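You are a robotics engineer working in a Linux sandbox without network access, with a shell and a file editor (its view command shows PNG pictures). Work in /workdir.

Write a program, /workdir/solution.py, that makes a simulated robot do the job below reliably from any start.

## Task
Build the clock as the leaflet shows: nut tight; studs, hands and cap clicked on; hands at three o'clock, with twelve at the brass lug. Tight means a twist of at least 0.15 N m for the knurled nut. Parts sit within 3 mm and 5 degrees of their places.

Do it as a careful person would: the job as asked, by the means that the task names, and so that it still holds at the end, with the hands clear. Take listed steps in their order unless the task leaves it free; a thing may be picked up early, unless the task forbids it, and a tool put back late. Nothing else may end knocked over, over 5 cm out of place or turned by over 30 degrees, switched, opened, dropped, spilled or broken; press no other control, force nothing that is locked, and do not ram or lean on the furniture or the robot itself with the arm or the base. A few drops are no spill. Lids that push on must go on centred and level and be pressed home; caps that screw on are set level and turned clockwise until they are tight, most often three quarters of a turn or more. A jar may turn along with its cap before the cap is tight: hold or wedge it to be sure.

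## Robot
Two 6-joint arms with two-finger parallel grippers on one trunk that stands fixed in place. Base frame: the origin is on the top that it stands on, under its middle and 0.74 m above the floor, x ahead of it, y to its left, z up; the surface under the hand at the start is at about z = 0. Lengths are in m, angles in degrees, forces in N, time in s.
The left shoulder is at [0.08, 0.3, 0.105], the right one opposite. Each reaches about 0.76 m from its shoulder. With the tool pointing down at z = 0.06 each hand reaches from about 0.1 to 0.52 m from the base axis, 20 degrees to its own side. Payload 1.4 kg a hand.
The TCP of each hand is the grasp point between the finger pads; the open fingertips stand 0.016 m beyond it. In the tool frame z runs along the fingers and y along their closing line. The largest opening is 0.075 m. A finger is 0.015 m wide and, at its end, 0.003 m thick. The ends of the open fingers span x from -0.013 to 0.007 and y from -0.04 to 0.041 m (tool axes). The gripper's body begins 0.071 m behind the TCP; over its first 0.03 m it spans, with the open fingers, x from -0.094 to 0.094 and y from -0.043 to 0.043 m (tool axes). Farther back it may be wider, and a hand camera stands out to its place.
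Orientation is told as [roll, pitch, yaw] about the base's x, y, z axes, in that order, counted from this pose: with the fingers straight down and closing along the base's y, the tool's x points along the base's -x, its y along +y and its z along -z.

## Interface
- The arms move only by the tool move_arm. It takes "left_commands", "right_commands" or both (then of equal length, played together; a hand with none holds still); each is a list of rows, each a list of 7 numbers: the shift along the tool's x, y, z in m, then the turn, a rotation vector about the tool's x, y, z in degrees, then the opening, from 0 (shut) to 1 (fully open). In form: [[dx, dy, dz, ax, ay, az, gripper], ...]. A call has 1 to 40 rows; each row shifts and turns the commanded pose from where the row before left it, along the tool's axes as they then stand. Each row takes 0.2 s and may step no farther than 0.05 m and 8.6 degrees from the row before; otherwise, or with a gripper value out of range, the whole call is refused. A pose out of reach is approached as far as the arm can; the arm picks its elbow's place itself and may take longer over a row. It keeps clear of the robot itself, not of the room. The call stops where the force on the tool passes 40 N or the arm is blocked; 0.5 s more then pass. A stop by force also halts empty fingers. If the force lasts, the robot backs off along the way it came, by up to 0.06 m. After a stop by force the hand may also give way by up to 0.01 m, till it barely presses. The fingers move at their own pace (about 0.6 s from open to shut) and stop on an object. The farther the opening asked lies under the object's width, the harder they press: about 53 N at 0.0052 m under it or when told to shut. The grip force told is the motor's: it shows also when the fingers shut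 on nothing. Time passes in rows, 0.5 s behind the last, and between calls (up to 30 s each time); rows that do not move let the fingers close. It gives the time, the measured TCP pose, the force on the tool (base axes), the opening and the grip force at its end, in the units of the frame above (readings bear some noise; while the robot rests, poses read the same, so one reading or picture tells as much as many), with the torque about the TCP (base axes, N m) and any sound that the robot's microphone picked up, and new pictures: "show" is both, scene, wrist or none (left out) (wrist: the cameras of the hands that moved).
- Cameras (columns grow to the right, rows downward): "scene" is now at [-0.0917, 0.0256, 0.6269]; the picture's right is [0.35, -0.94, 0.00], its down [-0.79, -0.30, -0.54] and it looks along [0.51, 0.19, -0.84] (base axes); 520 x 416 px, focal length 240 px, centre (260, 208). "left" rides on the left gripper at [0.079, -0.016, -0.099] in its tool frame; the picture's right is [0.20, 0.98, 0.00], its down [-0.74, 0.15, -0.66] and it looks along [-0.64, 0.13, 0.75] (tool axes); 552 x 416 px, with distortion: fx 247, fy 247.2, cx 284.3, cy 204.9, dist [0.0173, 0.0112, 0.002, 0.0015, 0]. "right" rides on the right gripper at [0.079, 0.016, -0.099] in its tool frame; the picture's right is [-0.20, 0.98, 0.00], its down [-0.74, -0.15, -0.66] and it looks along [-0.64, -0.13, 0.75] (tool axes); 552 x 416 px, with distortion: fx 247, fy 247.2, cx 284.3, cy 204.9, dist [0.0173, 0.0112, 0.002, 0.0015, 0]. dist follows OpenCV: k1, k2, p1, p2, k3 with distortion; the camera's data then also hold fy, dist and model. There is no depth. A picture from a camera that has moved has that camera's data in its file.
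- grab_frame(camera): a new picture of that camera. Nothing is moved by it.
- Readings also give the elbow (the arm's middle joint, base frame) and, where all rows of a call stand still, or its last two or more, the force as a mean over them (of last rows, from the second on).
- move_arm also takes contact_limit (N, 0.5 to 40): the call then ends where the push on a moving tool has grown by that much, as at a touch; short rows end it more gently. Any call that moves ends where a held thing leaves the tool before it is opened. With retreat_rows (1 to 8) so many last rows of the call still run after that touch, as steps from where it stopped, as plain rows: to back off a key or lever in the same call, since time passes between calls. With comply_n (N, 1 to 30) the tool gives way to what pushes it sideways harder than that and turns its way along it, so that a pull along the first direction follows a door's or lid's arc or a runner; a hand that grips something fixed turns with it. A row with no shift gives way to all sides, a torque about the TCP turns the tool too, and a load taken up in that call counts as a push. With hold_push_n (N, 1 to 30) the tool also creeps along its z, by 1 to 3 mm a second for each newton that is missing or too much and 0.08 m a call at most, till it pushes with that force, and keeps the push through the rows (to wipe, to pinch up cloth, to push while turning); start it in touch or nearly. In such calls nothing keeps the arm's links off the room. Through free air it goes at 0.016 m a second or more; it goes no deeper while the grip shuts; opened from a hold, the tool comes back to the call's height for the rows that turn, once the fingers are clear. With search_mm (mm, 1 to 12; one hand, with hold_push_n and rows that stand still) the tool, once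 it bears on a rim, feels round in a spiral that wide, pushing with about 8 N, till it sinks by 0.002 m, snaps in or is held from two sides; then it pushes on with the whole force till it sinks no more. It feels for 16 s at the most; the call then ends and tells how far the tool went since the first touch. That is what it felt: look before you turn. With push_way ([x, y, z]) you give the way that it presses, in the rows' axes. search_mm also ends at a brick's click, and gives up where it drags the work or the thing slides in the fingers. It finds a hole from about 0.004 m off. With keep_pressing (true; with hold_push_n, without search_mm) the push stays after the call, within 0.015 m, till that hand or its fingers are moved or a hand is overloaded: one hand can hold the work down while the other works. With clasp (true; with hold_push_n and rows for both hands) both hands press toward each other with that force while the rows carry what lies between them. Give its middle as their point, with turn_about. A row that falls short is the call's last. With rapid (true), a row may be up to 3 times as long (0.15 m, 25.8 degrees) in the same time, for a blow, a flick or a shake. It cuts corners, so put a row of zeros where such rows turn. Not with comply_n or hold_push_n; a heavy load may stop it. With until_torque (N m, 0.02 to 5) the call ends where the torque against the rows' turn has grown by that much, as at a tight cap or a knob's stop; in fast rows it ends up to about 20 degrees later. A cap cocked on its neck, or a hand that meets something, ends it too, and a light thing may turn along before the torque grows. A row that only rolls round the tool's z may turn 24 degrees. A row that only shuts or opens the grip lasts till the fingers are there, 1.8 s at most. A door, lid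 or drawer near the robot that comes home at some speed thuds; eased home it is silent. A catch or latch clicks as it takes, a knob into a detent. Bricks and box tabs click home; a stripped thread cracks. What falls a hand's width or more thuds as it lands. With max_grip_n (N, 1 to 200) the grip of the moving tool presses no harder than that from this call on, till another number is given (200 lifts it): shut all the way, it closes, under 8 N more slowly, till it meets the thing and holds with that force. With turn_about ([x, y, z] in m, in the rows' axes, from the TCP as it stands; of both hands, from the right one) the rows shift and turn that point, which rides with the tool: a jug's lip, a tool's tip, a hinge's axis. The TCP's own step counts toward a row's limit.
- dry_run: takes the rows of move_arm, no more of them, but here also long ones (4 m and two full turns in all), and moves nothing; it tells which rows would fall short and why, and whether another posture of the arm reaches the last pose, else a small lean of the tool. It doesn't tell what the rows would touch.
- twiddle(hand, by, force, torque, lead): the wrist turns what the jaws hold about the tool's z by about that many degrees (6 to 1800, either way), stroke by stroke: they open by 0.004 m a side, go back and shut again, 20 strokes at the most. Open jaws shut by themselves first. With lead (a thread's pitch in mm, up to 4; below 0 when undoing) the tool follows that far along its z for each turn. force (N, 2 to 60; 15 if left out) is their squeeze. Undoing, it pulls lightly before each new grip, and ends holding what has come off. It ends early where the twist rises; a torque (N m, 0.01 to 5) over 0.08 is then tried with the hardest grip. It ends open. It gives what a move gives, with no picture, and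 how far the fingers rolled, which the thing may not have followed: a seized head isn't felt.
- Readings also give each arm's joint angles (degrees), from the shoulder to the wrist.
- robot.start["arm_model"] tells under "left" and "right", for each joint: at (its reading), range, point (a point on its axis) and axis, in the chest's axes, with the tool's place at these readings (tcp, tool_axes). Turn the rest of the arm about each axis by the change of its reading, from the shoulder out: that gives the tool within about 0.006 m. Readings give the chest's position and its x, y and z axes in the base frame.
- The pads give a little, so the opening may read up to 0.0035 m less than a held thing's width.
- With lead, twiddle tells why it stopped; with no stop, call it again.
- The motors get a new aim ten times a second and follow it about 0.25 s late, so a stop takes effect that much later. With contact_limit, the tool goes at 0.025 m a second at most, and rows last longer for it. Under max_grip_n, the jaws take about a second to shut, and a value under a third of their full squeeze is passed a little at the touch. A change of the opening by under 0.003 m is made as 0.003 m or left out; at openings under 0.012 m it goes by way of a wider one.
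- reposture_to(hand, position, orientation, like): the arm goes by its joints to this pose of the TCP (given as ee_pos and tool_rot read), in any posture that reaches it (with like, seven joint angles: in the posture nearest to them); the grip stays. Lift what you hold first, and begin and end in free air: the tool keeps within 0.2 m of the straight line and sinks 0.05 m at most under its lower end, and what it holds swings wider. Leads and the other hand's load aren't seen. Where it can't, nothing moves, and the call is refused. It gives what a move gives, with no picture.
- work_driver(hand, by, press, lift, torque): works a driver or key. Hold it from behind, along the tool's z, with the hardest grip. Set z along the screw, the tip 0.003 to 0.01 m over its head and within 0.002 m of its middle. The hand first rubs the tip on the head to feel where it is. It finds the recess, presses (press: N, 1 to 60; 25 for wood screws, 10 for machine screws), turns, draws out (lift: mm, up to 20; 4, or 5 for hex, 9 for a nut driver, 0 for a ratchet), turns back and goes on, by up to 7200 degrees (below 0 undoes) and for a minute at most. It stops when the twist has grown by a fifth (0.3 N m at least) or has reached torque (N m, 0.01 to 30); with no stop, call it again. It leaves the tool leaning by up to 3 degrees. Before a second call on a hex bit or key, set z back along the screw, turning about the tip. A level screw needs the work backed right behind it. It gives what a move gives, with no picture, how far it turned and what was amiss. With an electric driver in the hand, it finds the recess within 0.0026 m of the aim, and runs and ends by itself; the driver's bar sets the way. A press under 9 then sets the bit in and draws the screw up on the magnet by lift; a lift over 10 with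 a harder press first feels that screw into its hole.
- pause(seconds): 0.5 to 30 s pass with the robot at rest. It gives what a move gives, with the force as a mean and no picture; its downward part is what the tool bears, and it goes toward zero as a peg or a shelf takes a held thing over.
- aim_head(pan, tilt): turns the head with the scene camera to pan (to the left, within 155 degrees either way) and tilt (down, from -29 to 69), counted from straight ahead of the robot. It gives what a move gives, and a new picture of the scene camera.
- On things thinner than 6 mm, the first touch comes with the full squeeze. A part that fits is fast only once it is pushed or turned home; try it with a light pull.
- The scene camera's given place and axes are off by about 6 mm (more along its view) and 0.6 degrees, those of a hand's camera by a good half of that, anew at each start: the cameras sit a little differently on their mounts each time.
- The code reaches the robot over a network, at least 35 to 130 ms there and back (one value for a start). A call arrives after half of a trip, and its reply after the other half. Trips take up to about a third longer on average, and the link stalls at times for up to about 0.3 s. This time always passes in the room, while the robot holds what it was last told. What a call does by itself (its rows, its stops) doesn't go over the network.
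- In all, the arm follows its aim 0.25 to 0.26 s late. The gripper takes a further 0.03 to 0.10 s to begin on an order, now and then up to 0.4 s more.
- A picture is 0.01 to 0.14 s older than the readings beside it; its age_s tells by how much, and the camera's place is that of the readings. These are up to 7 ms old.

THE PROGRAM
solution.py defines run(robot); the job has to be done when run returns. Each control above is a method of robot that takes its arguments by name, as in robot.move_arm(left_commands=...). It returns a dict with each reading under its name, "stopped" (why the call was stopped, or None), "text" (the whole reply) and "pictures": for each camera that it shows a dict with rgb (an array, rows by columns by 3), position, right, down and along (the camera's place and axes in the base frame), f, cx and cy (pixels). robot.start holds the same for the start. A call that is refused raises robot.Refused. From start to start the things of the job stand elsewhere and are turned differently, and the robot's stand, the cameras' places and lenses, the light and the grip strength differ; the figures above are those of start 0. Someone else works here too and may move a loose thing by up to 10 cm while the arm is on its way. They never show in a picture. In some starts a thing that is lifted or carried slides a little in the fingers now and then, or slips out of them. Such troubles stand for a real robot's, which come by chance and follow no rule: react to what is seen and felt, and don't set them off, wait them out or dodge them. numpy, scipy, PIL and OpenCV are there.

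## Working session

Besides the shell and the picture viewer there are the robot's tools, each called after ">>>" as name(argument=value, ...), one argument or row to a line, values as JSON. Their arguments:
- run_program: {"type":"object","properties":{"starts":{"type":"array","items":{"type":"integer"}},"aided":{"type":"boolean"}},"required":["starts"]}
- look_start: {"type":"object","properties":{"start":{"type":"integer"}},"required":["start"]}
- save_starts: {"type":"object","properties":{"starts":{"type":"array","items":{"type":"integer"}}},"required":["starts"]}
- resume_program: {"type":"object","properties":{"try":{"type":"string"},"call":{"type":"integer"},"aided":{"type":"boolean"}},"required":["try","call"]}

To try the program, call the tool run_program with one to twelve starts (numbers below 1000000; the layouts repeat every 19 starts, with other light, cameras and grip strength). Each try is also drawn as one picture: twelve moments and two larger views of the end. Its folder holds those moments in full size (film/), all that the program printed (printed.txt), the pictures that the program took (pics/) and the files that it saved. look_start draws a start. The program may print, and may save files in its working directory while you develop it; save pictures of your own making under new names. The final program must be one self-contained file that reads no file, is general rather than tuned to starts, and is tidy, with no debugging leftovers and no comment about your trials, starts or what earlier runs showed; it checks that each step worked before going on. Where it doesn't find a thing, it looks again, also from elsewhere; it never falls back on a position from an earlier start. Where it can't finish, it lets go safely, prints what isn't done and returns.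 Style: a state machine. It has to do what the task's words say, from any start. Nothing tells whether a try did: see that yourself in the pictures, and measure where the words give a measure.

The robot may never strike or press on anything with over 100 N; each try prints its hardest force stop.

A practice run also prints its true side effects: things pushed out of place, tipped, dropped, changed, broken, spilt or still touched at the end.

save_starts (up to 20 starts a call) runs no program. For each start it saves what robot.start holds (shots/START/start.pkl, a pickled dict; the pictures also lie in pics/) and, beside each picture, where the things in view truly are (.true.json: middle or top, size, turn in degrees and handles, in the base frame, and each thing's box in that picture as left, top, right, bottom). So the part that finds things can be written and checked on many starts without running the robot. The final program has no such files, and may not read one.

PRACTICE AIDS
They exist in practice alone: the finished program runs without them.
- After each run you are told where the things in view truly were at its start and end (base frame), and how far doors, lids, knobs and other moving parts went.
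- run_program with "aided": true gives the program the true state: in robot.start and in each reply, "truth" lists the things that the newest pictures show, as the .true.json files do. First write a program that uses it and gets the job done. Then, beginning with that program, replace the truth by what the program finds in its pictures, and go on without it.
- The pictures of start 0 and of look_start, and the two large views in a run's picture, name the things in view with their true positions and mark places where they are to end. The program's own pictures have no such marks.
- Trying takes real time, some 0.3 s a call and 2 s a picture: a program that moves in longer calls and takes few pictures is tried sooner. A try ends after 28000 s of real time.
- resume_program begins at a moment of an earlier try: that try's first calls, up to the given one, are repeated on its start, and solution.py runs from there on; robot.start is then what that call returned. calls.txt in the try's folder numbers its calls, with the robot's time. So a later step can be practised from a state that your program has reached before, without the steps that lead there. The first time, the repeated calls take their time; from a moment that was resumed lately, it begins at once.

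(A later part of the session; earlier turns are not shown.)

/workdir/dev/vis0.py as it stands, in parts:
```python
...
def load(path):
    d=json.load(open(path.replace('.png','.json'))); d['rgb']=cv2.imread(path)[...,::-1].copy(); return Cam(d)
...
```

```bash
cd /workdir; ls; ls dev runs; cat dev/base.py; cat dev/vis0.py; cat dev/mont.py; cat dev/layouts.py
```

```text
dev
pics
runs
shots
solution.py
start0
dev:
base.py
layouts.py
mont.py
vis0.py

runs:
002_start7
003_start0
004_start0
005_start0
005_start1
005_start13
005_start3
005_start7
005_start9
import numpy as np, cv2, pickle, time
from scipy.spatial.transform import Rotation as Rot
np.set_printoptions(suppress=True, linewidth=200)
R0 = np.diag([-1., 1., -1.])
def rpy2R(rpy): return Rot.from_euler('xyz', rpy, degrees=True).as_matrix() @ R0
def R2rpy(R): return Rot.from_matrix(R @ R0.T).as_euler('xyz', degrees=True)
def rv2R(v): return cv2.Rodrigues(np.asarray(v, float))[0]
def R2rv(R): return Rot.from_matrix(R).as_rotvec()
class Kin:
    def __init__(s, start, side):
        m = start['arm_model'][side]; s.idx = [i for i in range(7) if np.linalg.norm(m['axis'][i]) > .5]
        c = np.array(start['chest position'])
        s.q0 = np.radians(m['at'])[s.idx]; s.lim = np.radians(m['range'])[s.idx]
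        s.pt = np.array(m['point'])[s.idx] + c
        s.ax = np.array(m['axis'])[s.idx]; s.ax /= np.linalg.norm(s.ax, axis=1)[:, None]
        s.p0 = np.array(m['tcp']) + c
        u, _, vt = np.linalg.svd(np.array(m['tool_axes']).T); s.R0 = u @ vt
    def fk(s, q, full=False):
        R = np.eye(3); t = np.zeros(3); P = []; A = []
        for i in range(6):
            P.append(R @ s.pt[i] + t); A.append(R @ s.ax[i])
            Ri = rv2R(s.ax[i] * (q[i] - s.q0[i]))
            t = t + R @ (s.pt[i] - Ri @ s.pt[i]); R = R @ Ri
        p = R @ s.p0 + t
        if full: return p, R @ s.R0, np.array(P), np.array(A)
        return p, R @ s.R0
    def jac(s, q):
        p, R, P, A = s.fk(q, True)
        return p, R, np.vstack([np.cross(A, p - P).T, A.T])
    def ik(s, p, R, q=None, n=60):
        q = s.q0.copy() if q is None else np.array(q, float)
        for _ in range(n):
            pc, Rc, J = s.jac(q)
            e = np.r_[p - pc, R2rv(R @ Rc.T)]
            if np.abs(e).max() < 1e-5: break
            d = J.T @ np.linalg.solve(J @ J.T + 1e-5*np.eye(6), e)
            q = q + d * min(1, .3/np.abs(d).max())
        m = np.minimum(q - s.lim[:,0], s.lim[:,1] - q).min()
        return q, (np.degrees(m) if np.abs(e).max() < 1e-3 else -99)
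class Arm:
    def __init__(s, robot, side):
        s.r = robot; s.side = side; s.last = robot.start; s.kin = Kin(robot.start, side)
        s.p, s.R = s.read(); s.g = min(1.0, s.last[side+'_opening']/0.075); s.log = []
    def read(s):
        return np.array(s.last[s.side+'_ee_pos']), rpy2R(s.last[s.side+'_tool_rot'])
    def q(s): return np.radians(s.last[s.side+'_joint angles'])[s.kin.idx]
    def rows(s, p, R, g=None, step=0.04, astep=8.0):
        g = s.g if g is None else g
        rv = Rot.from_matrix(s.R.T @ R).as_rotvec()
        n = max(1, int(np.ceil(np.linalg.norm(p - s.p)/step)), int(np.ceil(np.degrees(np.linalg.norm(rv))/astep)))
        rows = []; Rc = s.R.copy(); d = (p - s.p)/n; dR = Rot.from_rotvec(rv/n).as_matrix()
        q = s.q()
        for i in range(n):
            rows.append([*(Rc.T @ d), *np.degrees(rv/n), g]); Rc = Rc @ dR
            q, m = s.kin.ik(s.p + d*(i+1), Rc, q)
            if m < 1: print('SKIP unreachable', p, R2rpy(R), i, np.degrees(q).round()); return None
        s.p, s.R, s.g = np.array(p, float), R, g
        return [[float(v) for v in r] for r in rows]
    def call(s, rows, **kw):
        s.last = s.r.move_arm(**{s.side+'_commands': rows}, **kw)
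        t = s.last['text']
        if s.last['stopped'] or 'out of reach' in t:
            print('!!', s.last['stopped'], [l for l in t.split('\n') if 'reach' in l]); s.p, s.R = s.read()
        s.log.append(dict(cmd=(s.p.copy(), s.R.copy()), rep={k: v for k, v in s.last.items()}))
        return s.last
    def go(s, p, R, g=None, still=1, step=0.04, **kw):
        rows = s.rows(np.array(p, float), R, g, step)
        if rows is None: return None
        rows += [[0,0,0,0,0,0,s.g]]*still
        while rows:
            s.call(rows[:40], **kw); rows = rows[40:]
        s.say(); return s.last
    def say(s):
        pm, Rm = s.read()
        print(s.side[0], s.last['time_s'], 'cmd', np.round(s.p,4), np.round(R2rpy(s.R),1), 'err', np.round((pm-s.p)*1000,1), np.round(np.degrees(Rot.from_matrix(Rm@s.R.T).as_rotvec()),1), 'F', s.last[s.side+'_force'], s.last[s.side+'_joint angles'], s.last[s.side+'_opening'])
def pose_R(yaw, tilt=0., roll=0.):
    "tilt>0: fingers lean away from the camera (outward)"
    return rv2R([0,0,np.radians(yaw)]) @ rv2R([0,-np.radians(tilt),0]) @ rv2R([np.radians(roll),0,0]) @ R0
def jgo(s, p, R, g=None, still=1, **kw):
    g = s.g if g is None else g
    q0, _ = s.kin.ik(s.p, s.R, s.q())
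    az = np.arctan2(p[1]-s.kin.pt[0][1], p[0]-s.kin.pt[0][0]) * s.kin.ax[0][2]
    best = None
    for q6 in (0, -1.3, 1.3):
        q1, m = s.kin.ik(np.array(p), R, [az, .4, 1.4, 1.1, 1.57, q6])
        if best is None or m > best[1]: best = q1, m
    q1, m = best
    if m < 1.5: print('SKIP', p, R2rpy(R), np.degrees(q1).round()); return None
    for n in range(1, 60):
        P = [s.kin.fk(q0 + (q1-q0)*t) for t in np.linspace(0,1,n+1)]
        if all(np.linalg.norm(a[0]-b[0]) < .04 and np.degrees(np.linalg.norm(R2rv(a[1].T@b[1]))) < 8 for a,b in zip(P,P[1:])): break
    rows = [[*map(float, a[1].T@(b[0]-a[0])), *map(float,np.degrees(R2rv(a[1].T@b[1]))), g] for a,b in zip(P,P[1:])] + [[0,0,0,0,0,0,g]]*still
    s.p, s.R, s.g = np.array(p, float), R, g
    while rows:
        s.call(rows[:40], **kw); rows = rows[40:]
    s.say(); return s.last
Arm.jgo = jgo
import sys; sys.path.insert(0,'/workdir/dev')
from base import *
import json
from scipy.optimize import least_squares
from scipy.ndimage import map_coordinates
class Cam:
    def __init__(s,d):
        s.rgb=d.get('rgb'); s.p=np.array(d['position'],float)
        u,_,vt=np.linalg.svd(np.array([d['right'],d['down'],d['along']],float).T); s.R=u@vt
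        s.f=np.array([d['f'],d.get('fy',d['f'])]); s.c=np.array([d['cx'],d['cy']])-0.5; s.k=np.array(d.get('dist',[0]*5),float)
    def moved(s,x):
        import copy; c=copy.copy(s); c.R=rv2R(x[3:6])@s.R; c.p=s.p+x[:3]; return c
    def proj(s,P):
        X=(np.asarray(P,float)-s.p)@s.R; z=np.maximum(X[...,2],1e-3); x=X[...,0]/z; y=X[...,1]/z
        r2=np.minimum(x*x+y*y,4); k1,k2,p1,p2,k3=s.k; g=1+r2*(k1+r2*(k2+r2*k3))
        return np.stack([x*g+2*p1*x*y+p2*(r2+2*x*x), y*g+p1*(r2+2*y*y)+2*p2*x*y],-1)*s.f+s.c
    def ray(s,uv):
        K=np.array([[s.f[0],0,s.c[0]],[0,s.f[1],s.c[1]],[0,0,1]])
        n=cv2.undistortPoints(np.asarray(uv,float).reshape(-1,1,2),K,s.k).reshape(-1,2)
        return np.c_[n,np.ones(len(n))]@s.R.T
    def hit(s,uv,z):
        d=s.ray(uv); return s.p+d*((z-s.p[2])/d[:,2])[:,None]
    def top(s,c,z,half,res=0.0004):
        n=int(half/res); a=np.arange(-n,n+1)*res
        X,Y=np.meshgrid(c[0]-a,c[1]-a,indexing='ij')
        uv=s.proj(np.stack([X,Y,np.full_like(X,z)],-1)).astype(np.float32)
        return cv2.remap(s.rgb,uv[...,0],uv[...,1],cv2.INTER_CUBIC)
def load(path):
    d=json.load(open(path.replace('.png','.json'))); d['rgb']=cv2.imread(path)[...,::-1].copy(); return Cam(d)
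def save(name,im): cv2.imwrite('/workdir/pics/'+name,np.ascontiguousarray(im[...,::-1]))
def grid(ims,cols):
    ims=list(ims)
    while len(ims)%cols: ims.append(np.zeros_like(ims[0]))
    return np.vstack([np.hstack(ims[i:i+cols]) for i in range(0,len(ims),cols)])
def logs(run):
    d=pickle.load(open(f'/workdir/runs/{run}/log.pkl','rb')); return d
def shots(d,side,tag):
    for e in d['L' if side=='left' else 'R']:
        if e.get('tag')==tag and side in e['rep']['pictures']:
            c=Cam(e['rep']['pictures'][side]); c.rep=e['rep']; c.side=side
            c.tp=np.array(c.rep[side+'_ee_pos']); c.tR=rpy2R(c.rep[side+'_tool_rot']); c.q=np.array(c.rep[side+'_joint angles'])[[0,1,3,4,5,6]]
            yield c
def samp(img,uv):
    uv=uv.astype(np.float32); sh=uv.shape[:-1]
    u=uv.reshape(-1,sh[-1],2)
    o=cv2.remap(img,u[...,0],u[...,1],cv2.INTER_LINEAR,borderMode=cv2.BORDER_REPLICATE)
    return o.reshape(sh+o.shape[2:])
def feats(c):
    if not hasattr(c,'F'):
        im=c.rgb.astype(np.float32); b=cv2.GaussianBlur(im,(0,0),0.6)
        lum=b.mean(2); m=np.median(lum)
        sm=cv2.GaussianBlur(lum,(0,0),3)
        c.F=dict(lum=lum/(sm+15), warm=(b[...,0]-b[...,1])/(sm+15), yel=((b[...,0]+b[...,1])/2-b[...,2])/(sm+15), rgb=b)
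    return c.F
def circ(c,r,z,a):
    return np.c_[c[0]+r*np.cos(a),c[1]+r*np.sin(a),np.full(len(a),z)], np.c_[np.cos(a),np.sin(a),0*a]
def draw(c,pts,scale=2,col=(255,0,0),im=None):
    if im is None: im=cv2.resize(c.rgb,None,fx=scale,fy=scale,interpolation=cv2.INTER_CUBIC)
    for u in pts:
        if np.isfinite(u).all(): cv2.circle(im,(int(round(((u[0]+.5)*scale-.5)*16)),int(round(((u[1]+.5)*scale-.5)*16))),12,col,-1,cv2.LINE_AA,4)
    return im
import sys,cv2,numpy as np
def mont(files,out,cols=2,scale=1.5,rot=True,crop=None):
    ims=[]
    for f in files:
        im=cv2.imread(f)
        if crop: im=im[crop[1]:crop[3],crop[0]:crop[2]]
        if rot and 'scene' not in f: im=im[::-1,::-1].copy()
        im=cv2.resize(im,None,fx=scale,fy=scale,interpolation=cv2.INTER_CUBIC)
        cv2.putText(im,f.split('/')[-1],(5,15),0,0.5,(0,255,255),1)
        ims.append(im)
    h=max(i.shape[0] for i in ims); w=max(i.shape[1] for i in ims)
    ims=[cv2.copyMakeBorder(i,0,h-i.shape[0],0,w-i.shape[1],0) for i in ims]
    while len(ims)%cols: ims.append(np.zeros_like(ims[0]))
    cv2.imwrite(out,np.vstack([np.hstack(ims[i:i+cols]) for i in range(0,len(ims),cols)]))
if __name__=='__main__':
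    import argparse
    a=argparse.ArgumentParser(); a.add_argument('out'); a.add_argument('files',nargs='+'); a.add_argument('-c',type=int,default=2); a.add_argument('-s',type=float,default=1.5); a.add_argument('-n',action='store_true'); a.add_argument('--crop',type=int,nargs=4)
    a=a.parse_args(); mont(a.files,a.out,a.c,a.s,not a.n,a.crop)
import json,numpy as np
def layout(i):
    d={}
    for c in ['scene','left','right']:
        for t in json.load(open(f'/workdir/shots/{i}/pics/000_{c}.true.json'))['things']:
            d.setdefault(t['name'],t)
    return d
```

View /workdir/start0/pics/000_scene.png

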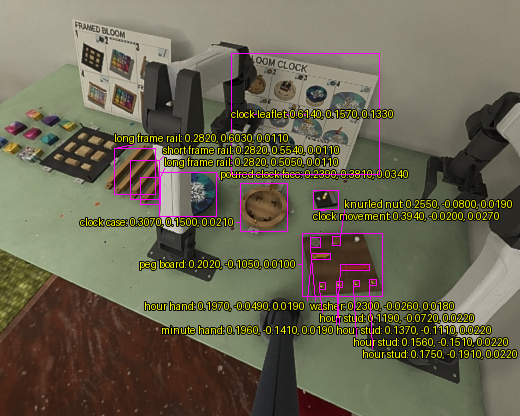

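```bash
cd /workdir; ls pics | head -80; ls runs/004_start0/pics | head -80; ls runs/005_start0/pics; cat solution.py | tail -70
```

```text
a.png
b.png
c.png
d.png
000_left.json
000_left.png
000_right.json
000_right.png
000_scene.json
000_scene.png
002_left.json
002_left.png
003_left.json
003_left.png
004_left.json
004_left.png
007_left.json
007_left.png
008_left.json
008_left.png
010_left.json
010_left.png
012_left.json
012_left.png
013_left.json
013_left.png
015_left.json
015_left.png
016_left.json
016_left.png
019_right.json
019_right.png
020_right.json
020_right.png
022_right.json
022_right.png
023_right.json
023_right.png
024_right.json
024_right.png
026_right.json
026_right.png
027_right.json
027_right.png
028_right.json
028_right.png
028_scene.json
028_scene.png
071_right.json
071_right.png
072_right.json
072_right.png
074_right.json
074_right.png
075_right.json
075_right.png
076_right.json
076_right.png
000_left.json
000_left.png
000_right.json
000_right.png
000_scene.json
000_scene.png
001_left.json
001_left.png
002_left.json
002_left.png
003_left.json
003_left.png
005_left.json
005_left.png
006_left.json
006_left.png
007_left.json
007_left.png
010_left.json
010_left.png
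011_left.json
011_left.png
013_left.json
013_left.png
014_left.json
014_left.png
015_left.json
015_left.png
017_left.json
017_left.png
018_left.json
018_left.png
019_left.json
019_left.png
021_left.json
021_left.png
022_left.json
022_left.png
023_left.json
023_left.png
024_left.json
024_left.png
027_right.json
027_right.png
028_right.json
028_right.png
030_right.json
030_right.png
031_right.json
031_right.png
032_right.json
032_right.png
034_right.json
034_right.png
035_right.json
035_right.png
037_right.json
037_right.png
038_right.json
038_right.png
040_right.json
040_right.png
042_right.json
042_right.png
043_right.json
043_right.png
045_right.json
045_right.png
046_right.json
046_right.png
048_right.json
048_right.png
    g = s.g if g is None else g
    q0, _ = s.kin.ik(s.p, s.R, s.q())
    az = np.arctan2(p[1]-s.kin.pt[0][1], p[0]-s.kin.pt[0][0]) * s.kin.ax[0][2]
    best = None
    for q6 in (0, -1.3, 1.3):
        q1, m = s.kin.ik(np.array(p), R, [az, .4, 1.4, 1.1, 1.57, q6])
        if best is None or m > best[1]: best = q1, m
    q1, m = best
    if m < 1.5: print('SKIP', p, R2rpy(R), np.degrees(q1).round()); return None
    for n in range(1, 60):
        P = [s.kin.fk(q0 + (q1-q0)*t) for t in np.linspace(0,1,n+1)]
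        if all(np.linalg.norm(a[0]-b[0]) < .04 and np.degrees(np.linalg.norm(R2rv(a[1].T@b[1]))) < 8 for a,b in zip(P,P[1:])): break
    rows = [[*map(float, a[1].T@(b[0]-a[0])), *map(float,np.degrees(R2rv(a[1].T@b[1]))), g] for a,b in zip(P,P[1:])] + [[0,0,0,0,0,0,g]]*still
    s.p, s.R, s.g = np.array(p, float), R, g
    while rows:
        s.call(rows[:40], **kw); rows = rows[40:]
    s.say(); return s.last
Arm.jgo = jgo
def run(robot):
    T = {t['name']: t for t in robot.start['truth']}
    L = Arm(robot, 'left'); Rr = Arm(robot, 'right')
    def tag(a, t):
        if a.last: a.log[-1]['tag'] = t
    def go(a, t, p, R, g=None, **kw):
        if a.jgo(np.array(p), R, g, show='wrist', **kw): tag(a, t)
    c = np.array(T['clock case']['centre']) - [0.02,0,0]; c[2]=0
    f = np.array(T['poured clock face']['centre']); f[2]=0
    b = np.array(T['peg board']['centre']); b[2]=0
    m = np.array(T['clock movement']['centre']); m[2]=0
    up = lambda z: np.array([0,0,z])
    dirv = lambda y: np.array([np.cos(np.radians(y)), np.sin(np.radians(y)), 0])
    for g in (1.0, 0.5, 0.0): go(L, 'finger', [0.45,0.3,0.13], pose_R(0,10), g, still=4)
    L.g=1.0
    go(L,'face', f+up(0.13), pose_R(0))
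    go(L,'face', f+up(0.09)-0.02*dirv(60), pose_R(60))
    go(L,'face', f+up(0.07)-0.02*dirv(-60), pose_R(-60))
    L.jgo(f+up(0.11), pose_R(-30))
    go(L,'case', c+up(0.13), pose_R(-30))
    go(L,'case', c+up(0.07)-0.02*dirv(-30), pose_R(-30))
    go(L,'case', c+up(0.07)-0.02*dirv(15), pose_R(15))
    go(L,'case', c+up(0.07)-0.02*dirv(65), pose_R(65))
    go(L,'case', c+up(0.07)-0.02*dirv(-30), pose_R(-30))
    go(L,'case', c+up(0.07)-0.02*dirv(-75), pose_R(-75))
    go(L,'case', c+up(0.07)-0.02*dirv(-120), pose_R(-120))
    go(L,'case', c+up(0.07)-0.02*dirv(-30), pose_R(-30))
    go(L,'case', c+up(0.09)-0.05*dirv(-30), pose_R(-30,20))
    go(L,'case', c+up(0.075), pose_R(-30,-15))
    go(L,'case', c+up(0.075), pose_R(-30,0,20))
    go(L,'case', c+up(0.075), pose_R(-30,0,-20))
    L.jgo([0.36,0.3,0.13], pose_R(0))
    for g in (1.0, 0.5, 0.0): go(Rr, 'finger', [0.40,-0.3,0.12], pose_R(0,0), g, still=4)
    Rr.g=1.0
    az = np.degrees(np.arctan2(b[1]+.3, b[0]-.06))
    go(Rr,'board', b+up(0.13)-0.02*dirv(az), pose_R(az))
    go(Rr,'board', b+up(0.08)-0.04*dirv(az), pose_R(az))
    go(Rr,'board', b+up(0.08)-0.04*dirv(az-80), pose_R(az-80))
    go(Rr,'board', b+up(0.08)-0.04*dirv(az), pose_R(az))
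    go(Rr,'board', b+up(0.08)-0.04*dirv(az+80), pose_R(az+80))
    go(Rr,'board', b+up(0.08)-0.07*dirv(az), pose_R(az,20))
    go(Rr,'board', b+up(0.055)-0.05*dirv(az), pose_R(az,0))
    Rr.jgo(b+up(0.1), pose_R(az))
    az = np.degrees(np.arctan2(m[1]+.3, m[0]-.06))
    go(Rr,'movement', m+up(0.11), pose_R(az,25))
    go(Rr,'movement', m+up(0.085)-0.02*dirv(az), pose_R(az,20))
    go(Rr,'movement', m+up(0.085)-0.02*dirv(az+70), pose_R(az+70,10))
    az = np.degrees(np.arctan2(c[1]+.3, c[0]-.06))
    go(Rr,'case', c+up(0.11)-0.08*dirv(az), pose_R(az,25))
    go(Rr,'case', c+up(0.08)-0.08*dirv(az), pose_R(az,20))
    Rr.jgo([0.35,-0.25,0.12], pose_R(0))
    pickle.dump(dict(L=L.log,R=Rr.log,start=robot.start),open('log.pkl','wb'))
```

```bash
cd /workdir; P=runs/005_start0/pics; python dev/mont.py pics/a.png $P/005_left.png $P/007_left.png $P/010_left.png $P/011_left.png $P/038_right.png $P/042_right.png -c 2 -s 1.5
```

```text
(no output)
```

View /workdir/pics/a.png

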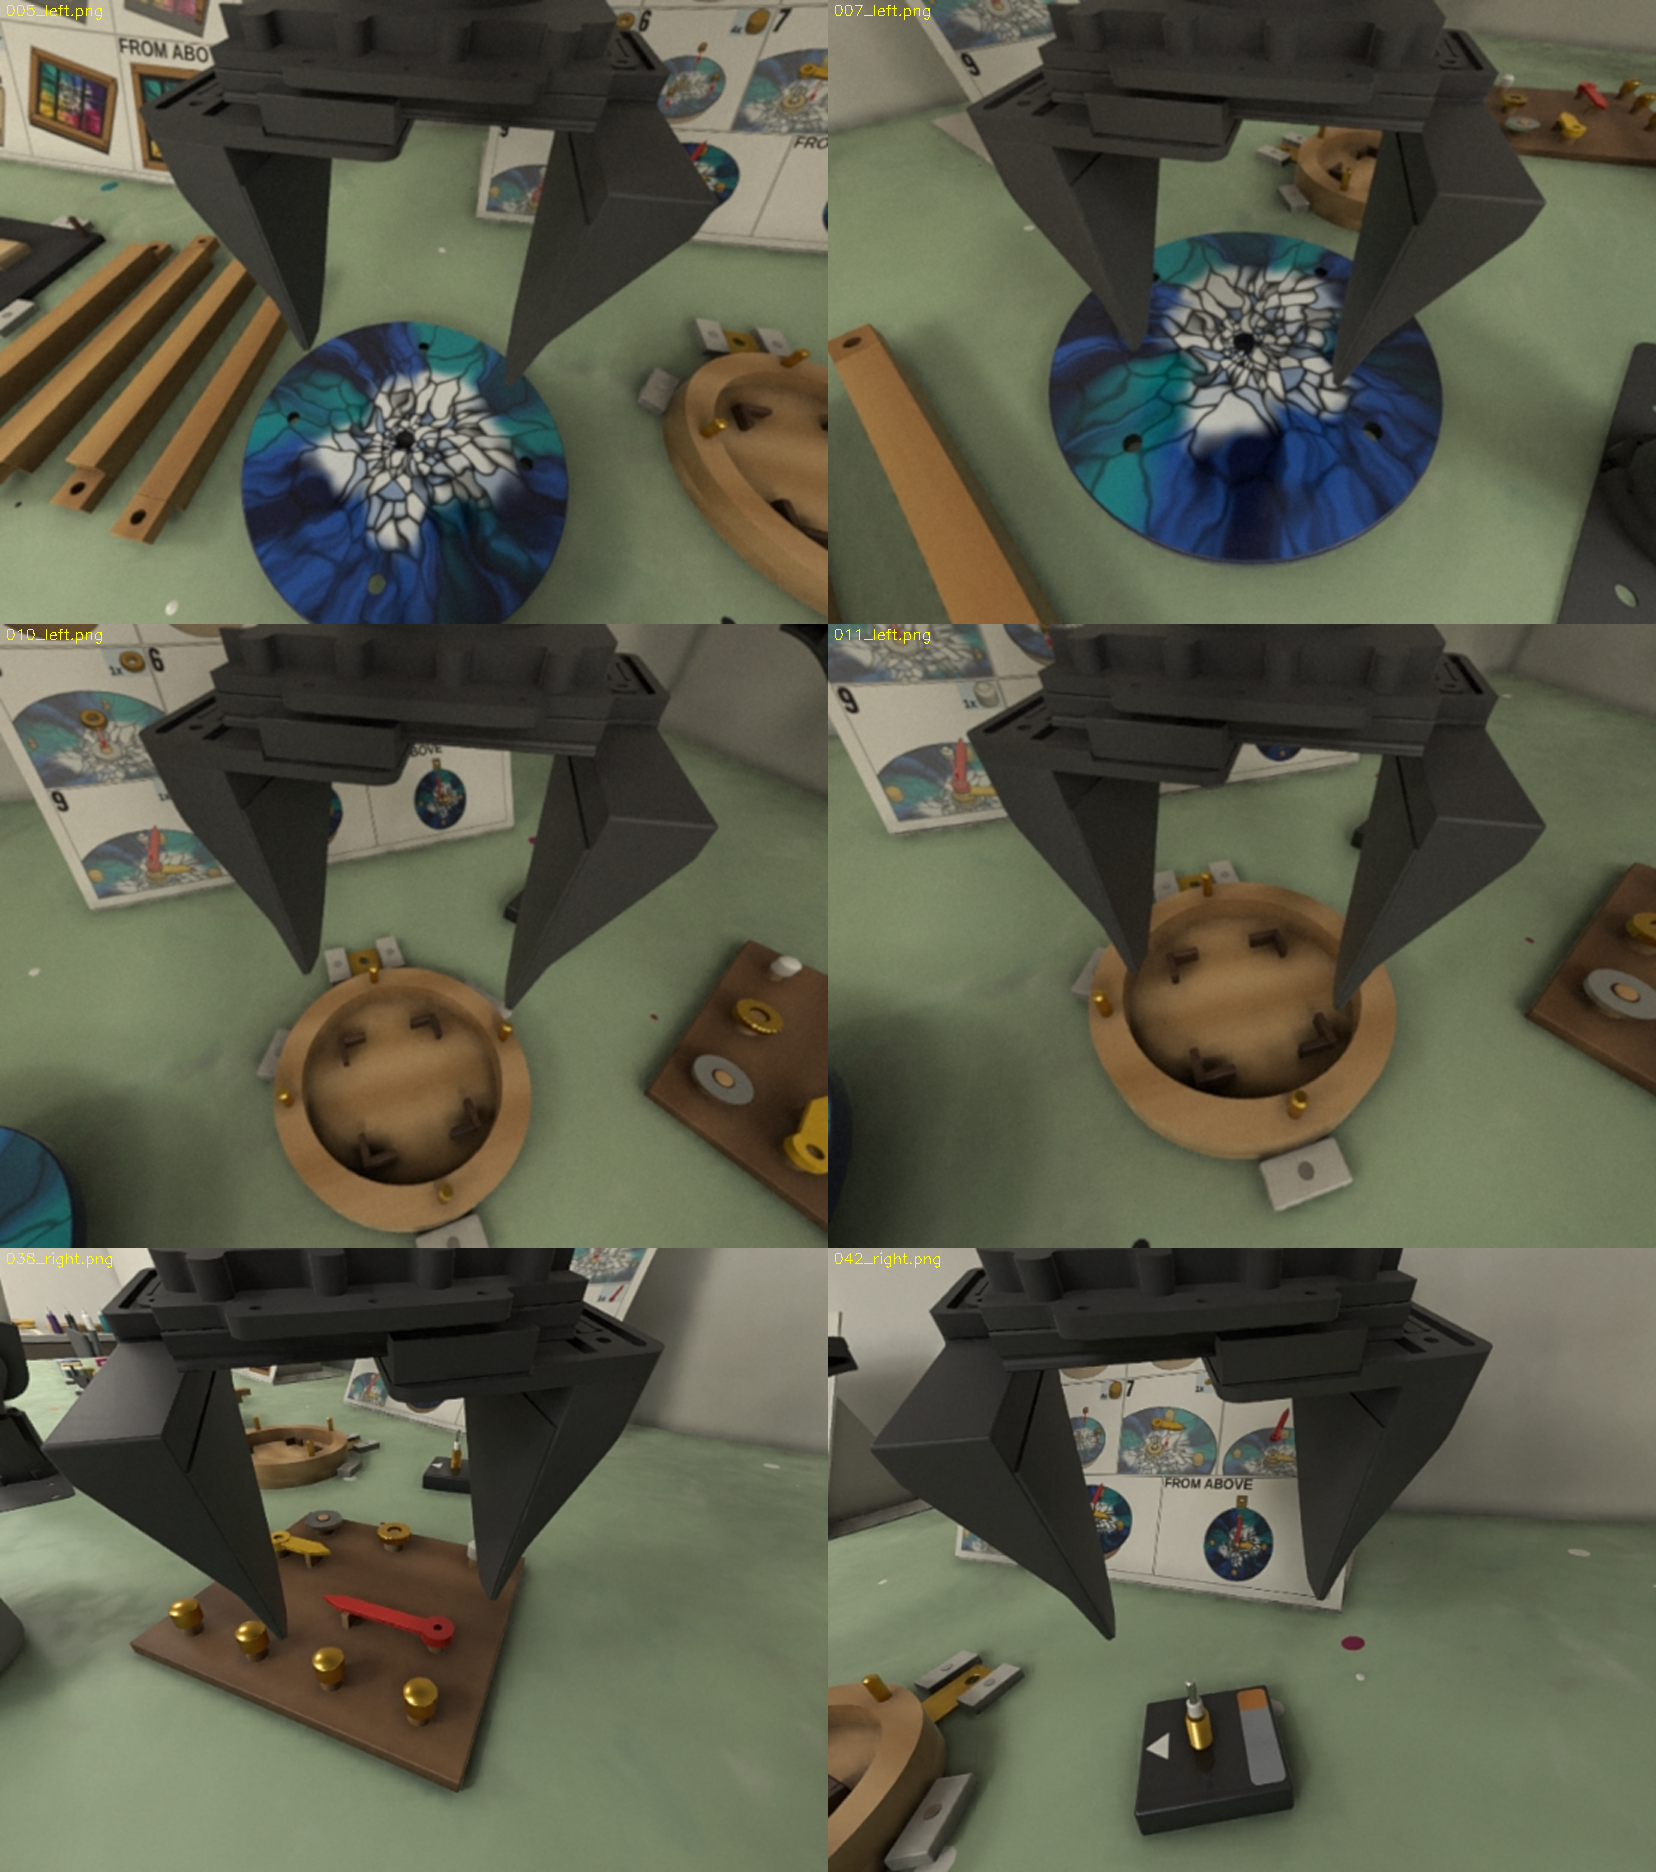

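```bash
cd /workdir; P=runs/005_start0/pics; python dev/mont.py pics/a.png $P/011_left.png $P/013_left.png $P/014_left.png $P/023_left.png -c 2 -s 3 --crop 130 40 420 290; cat shots/0/pics/000_scene.true.json | python -c "
import json,sys
d=json.load(sys.stdin)
print(d.keys())
for t in d['things']: print(t)
"
```

```text
dict_keys(['time_s', 'things'])
{'name': 'clock movement', 'centre': [0.394, -0.02, 0.027], 'size': [0.056, 0.064, 0.053], 'yaw': 31.0, 'tilt': 0, 'foot_top_z': [0.0, 0.053], 'box': [313, 190, 338, 209]}
{'name': 'poured clock face', 'centre': [0.239, 0.381, 0.034], 'size': [0.17, 0.17, 0.008], 'yaw': -89.0, 'tilt': 0, 'foot_top_z': [0.03, 0.038], 'box': [159, 172, 216, 216]}
{'name': 'washer', 'centre': [0.23, -0.026, 0.018], 'size': [0.028, 0.028, 0.003], 'yaw': -65.0, 'tilt': 0, 'foot_top_z': [0.016, 0.019], 'box': [310, 237, 320, 247]}
{'name': 'knurled nut', 'centre': [0.255, -0.08, 0.019], 'size': [0.024, 0.024, 0.006], 'yaw': -65.0, 'tilt': 0, 'foot_top_z': [0.016, 0.022], 'box': [332, 236, 340, 245]}
{'name': 'hour stud', 'centre': [0.119, -0.072, 0.022], 'size': [0.014, 0.014, 0.011], 'yaw': -65.0, 'tilt': 0, 'foot_top_z': [0.016, 0.027], 'box': [319, 282, 325, 289]}
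{'name': 'hour stud', 'centre': [0.137, -0.111, 0.022], 'size': [0.014, 0.014, 0.011], 'yaw': -65.0, 'tilt': 0, 'foot_top_z': [0.016, 0.027], 'box': [336, 281, 342, 287]}
{'name': 'hour stud', 'centre': [0.156, -0.151, 0.022], 'size': [0.014, 0.014, 0.011], 'yaw': -65.0, 'tilt': 0, 'foot_top_z': [0.016, 0.027], 'box': [353, 280, 359, 286]}
{'name': 'hour stud', 'centre': [0.175, -0.191, 0.022], 'size': [0.014, 0.014, 0.011], 'yaw': -65.0, 'tilt': 0, 'foot_top_z': [0.016, 0.027], 'box': [369, 279, 376, 285]}
{'name': 'hour hand', 'centre': [0.197, -0.049, 0.019], 'size': [0.05, 0.016, 0.006], 'yaw': -65.0, 'tilt': 0, 'foot_top_z': [0.016, 0.022], 'box': [311, 253, 330, 259]}
{'name': 'minute hand', 'centre': [0.196, -0.141, 0.019], 'size': [0.016, 0.076, 0.006], 'yaw': 25.0, 'tilt': 0, 'foot_top_z': [0.016, 0.022], 'box': [340, 264, 369, 270]}
{'name': 'clock case', 'centre': [0.307, 0.15, 0.021], 'size': [0.144, 0.184, 0.041], 'yaw': -90.0, 'tilt': 0, 'foot_top_z': [0.0, 0.041], 'box': [240, 183, 287, 231]}
{'name': 'clock leaflet', 'centre': [0.614, 0.157, 0.133], 'size': [0.42, 0.193, 0.265], 'yaw': -88.0, 'tilt': 0, 'foot_top_z': [0.0, 0.265], 'box': [231, 53, 379, 174]}
{'name': 'long frame rail', 'centre': [0.282, 0.505, 0.011], 'size': [0.228, 0.018, 0.022], 'yaw': 0.0, 'tilt': 0, 'foot_top_z': [0.0, 0.022], 'box': [140, 177, 160, 204]}
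{'name': 'peg board', 'centre': [0.202, -0.105, 0.01], 'size': [0.18, 0.163, 0.02], 'yaw': -65.0, 'tilt': 0, 'foot_top_z': [0.0, 0.02], 'box': [302, 233, 382, 296]}
{'name': 'short frame rail', 'centre': [0.282, 0.554, 0.011], 'size': [0.214, 0.018, 0.022], 'yaw': 0.0, 'tilt': 0, 'foot_top_z': [0.0, 0.022], 'box': [130, 160, 159, 199]}
{'name': 'long frame rail', 'centre': [0.282, 0.603, 0.011], 'size': [0.228, 0.018, 0.022], 'yaw': 0.0, 'tilt': 0, 'foot_top_z': [0.0, 0.022], 'box': [114, 148, 155, 194]}
```

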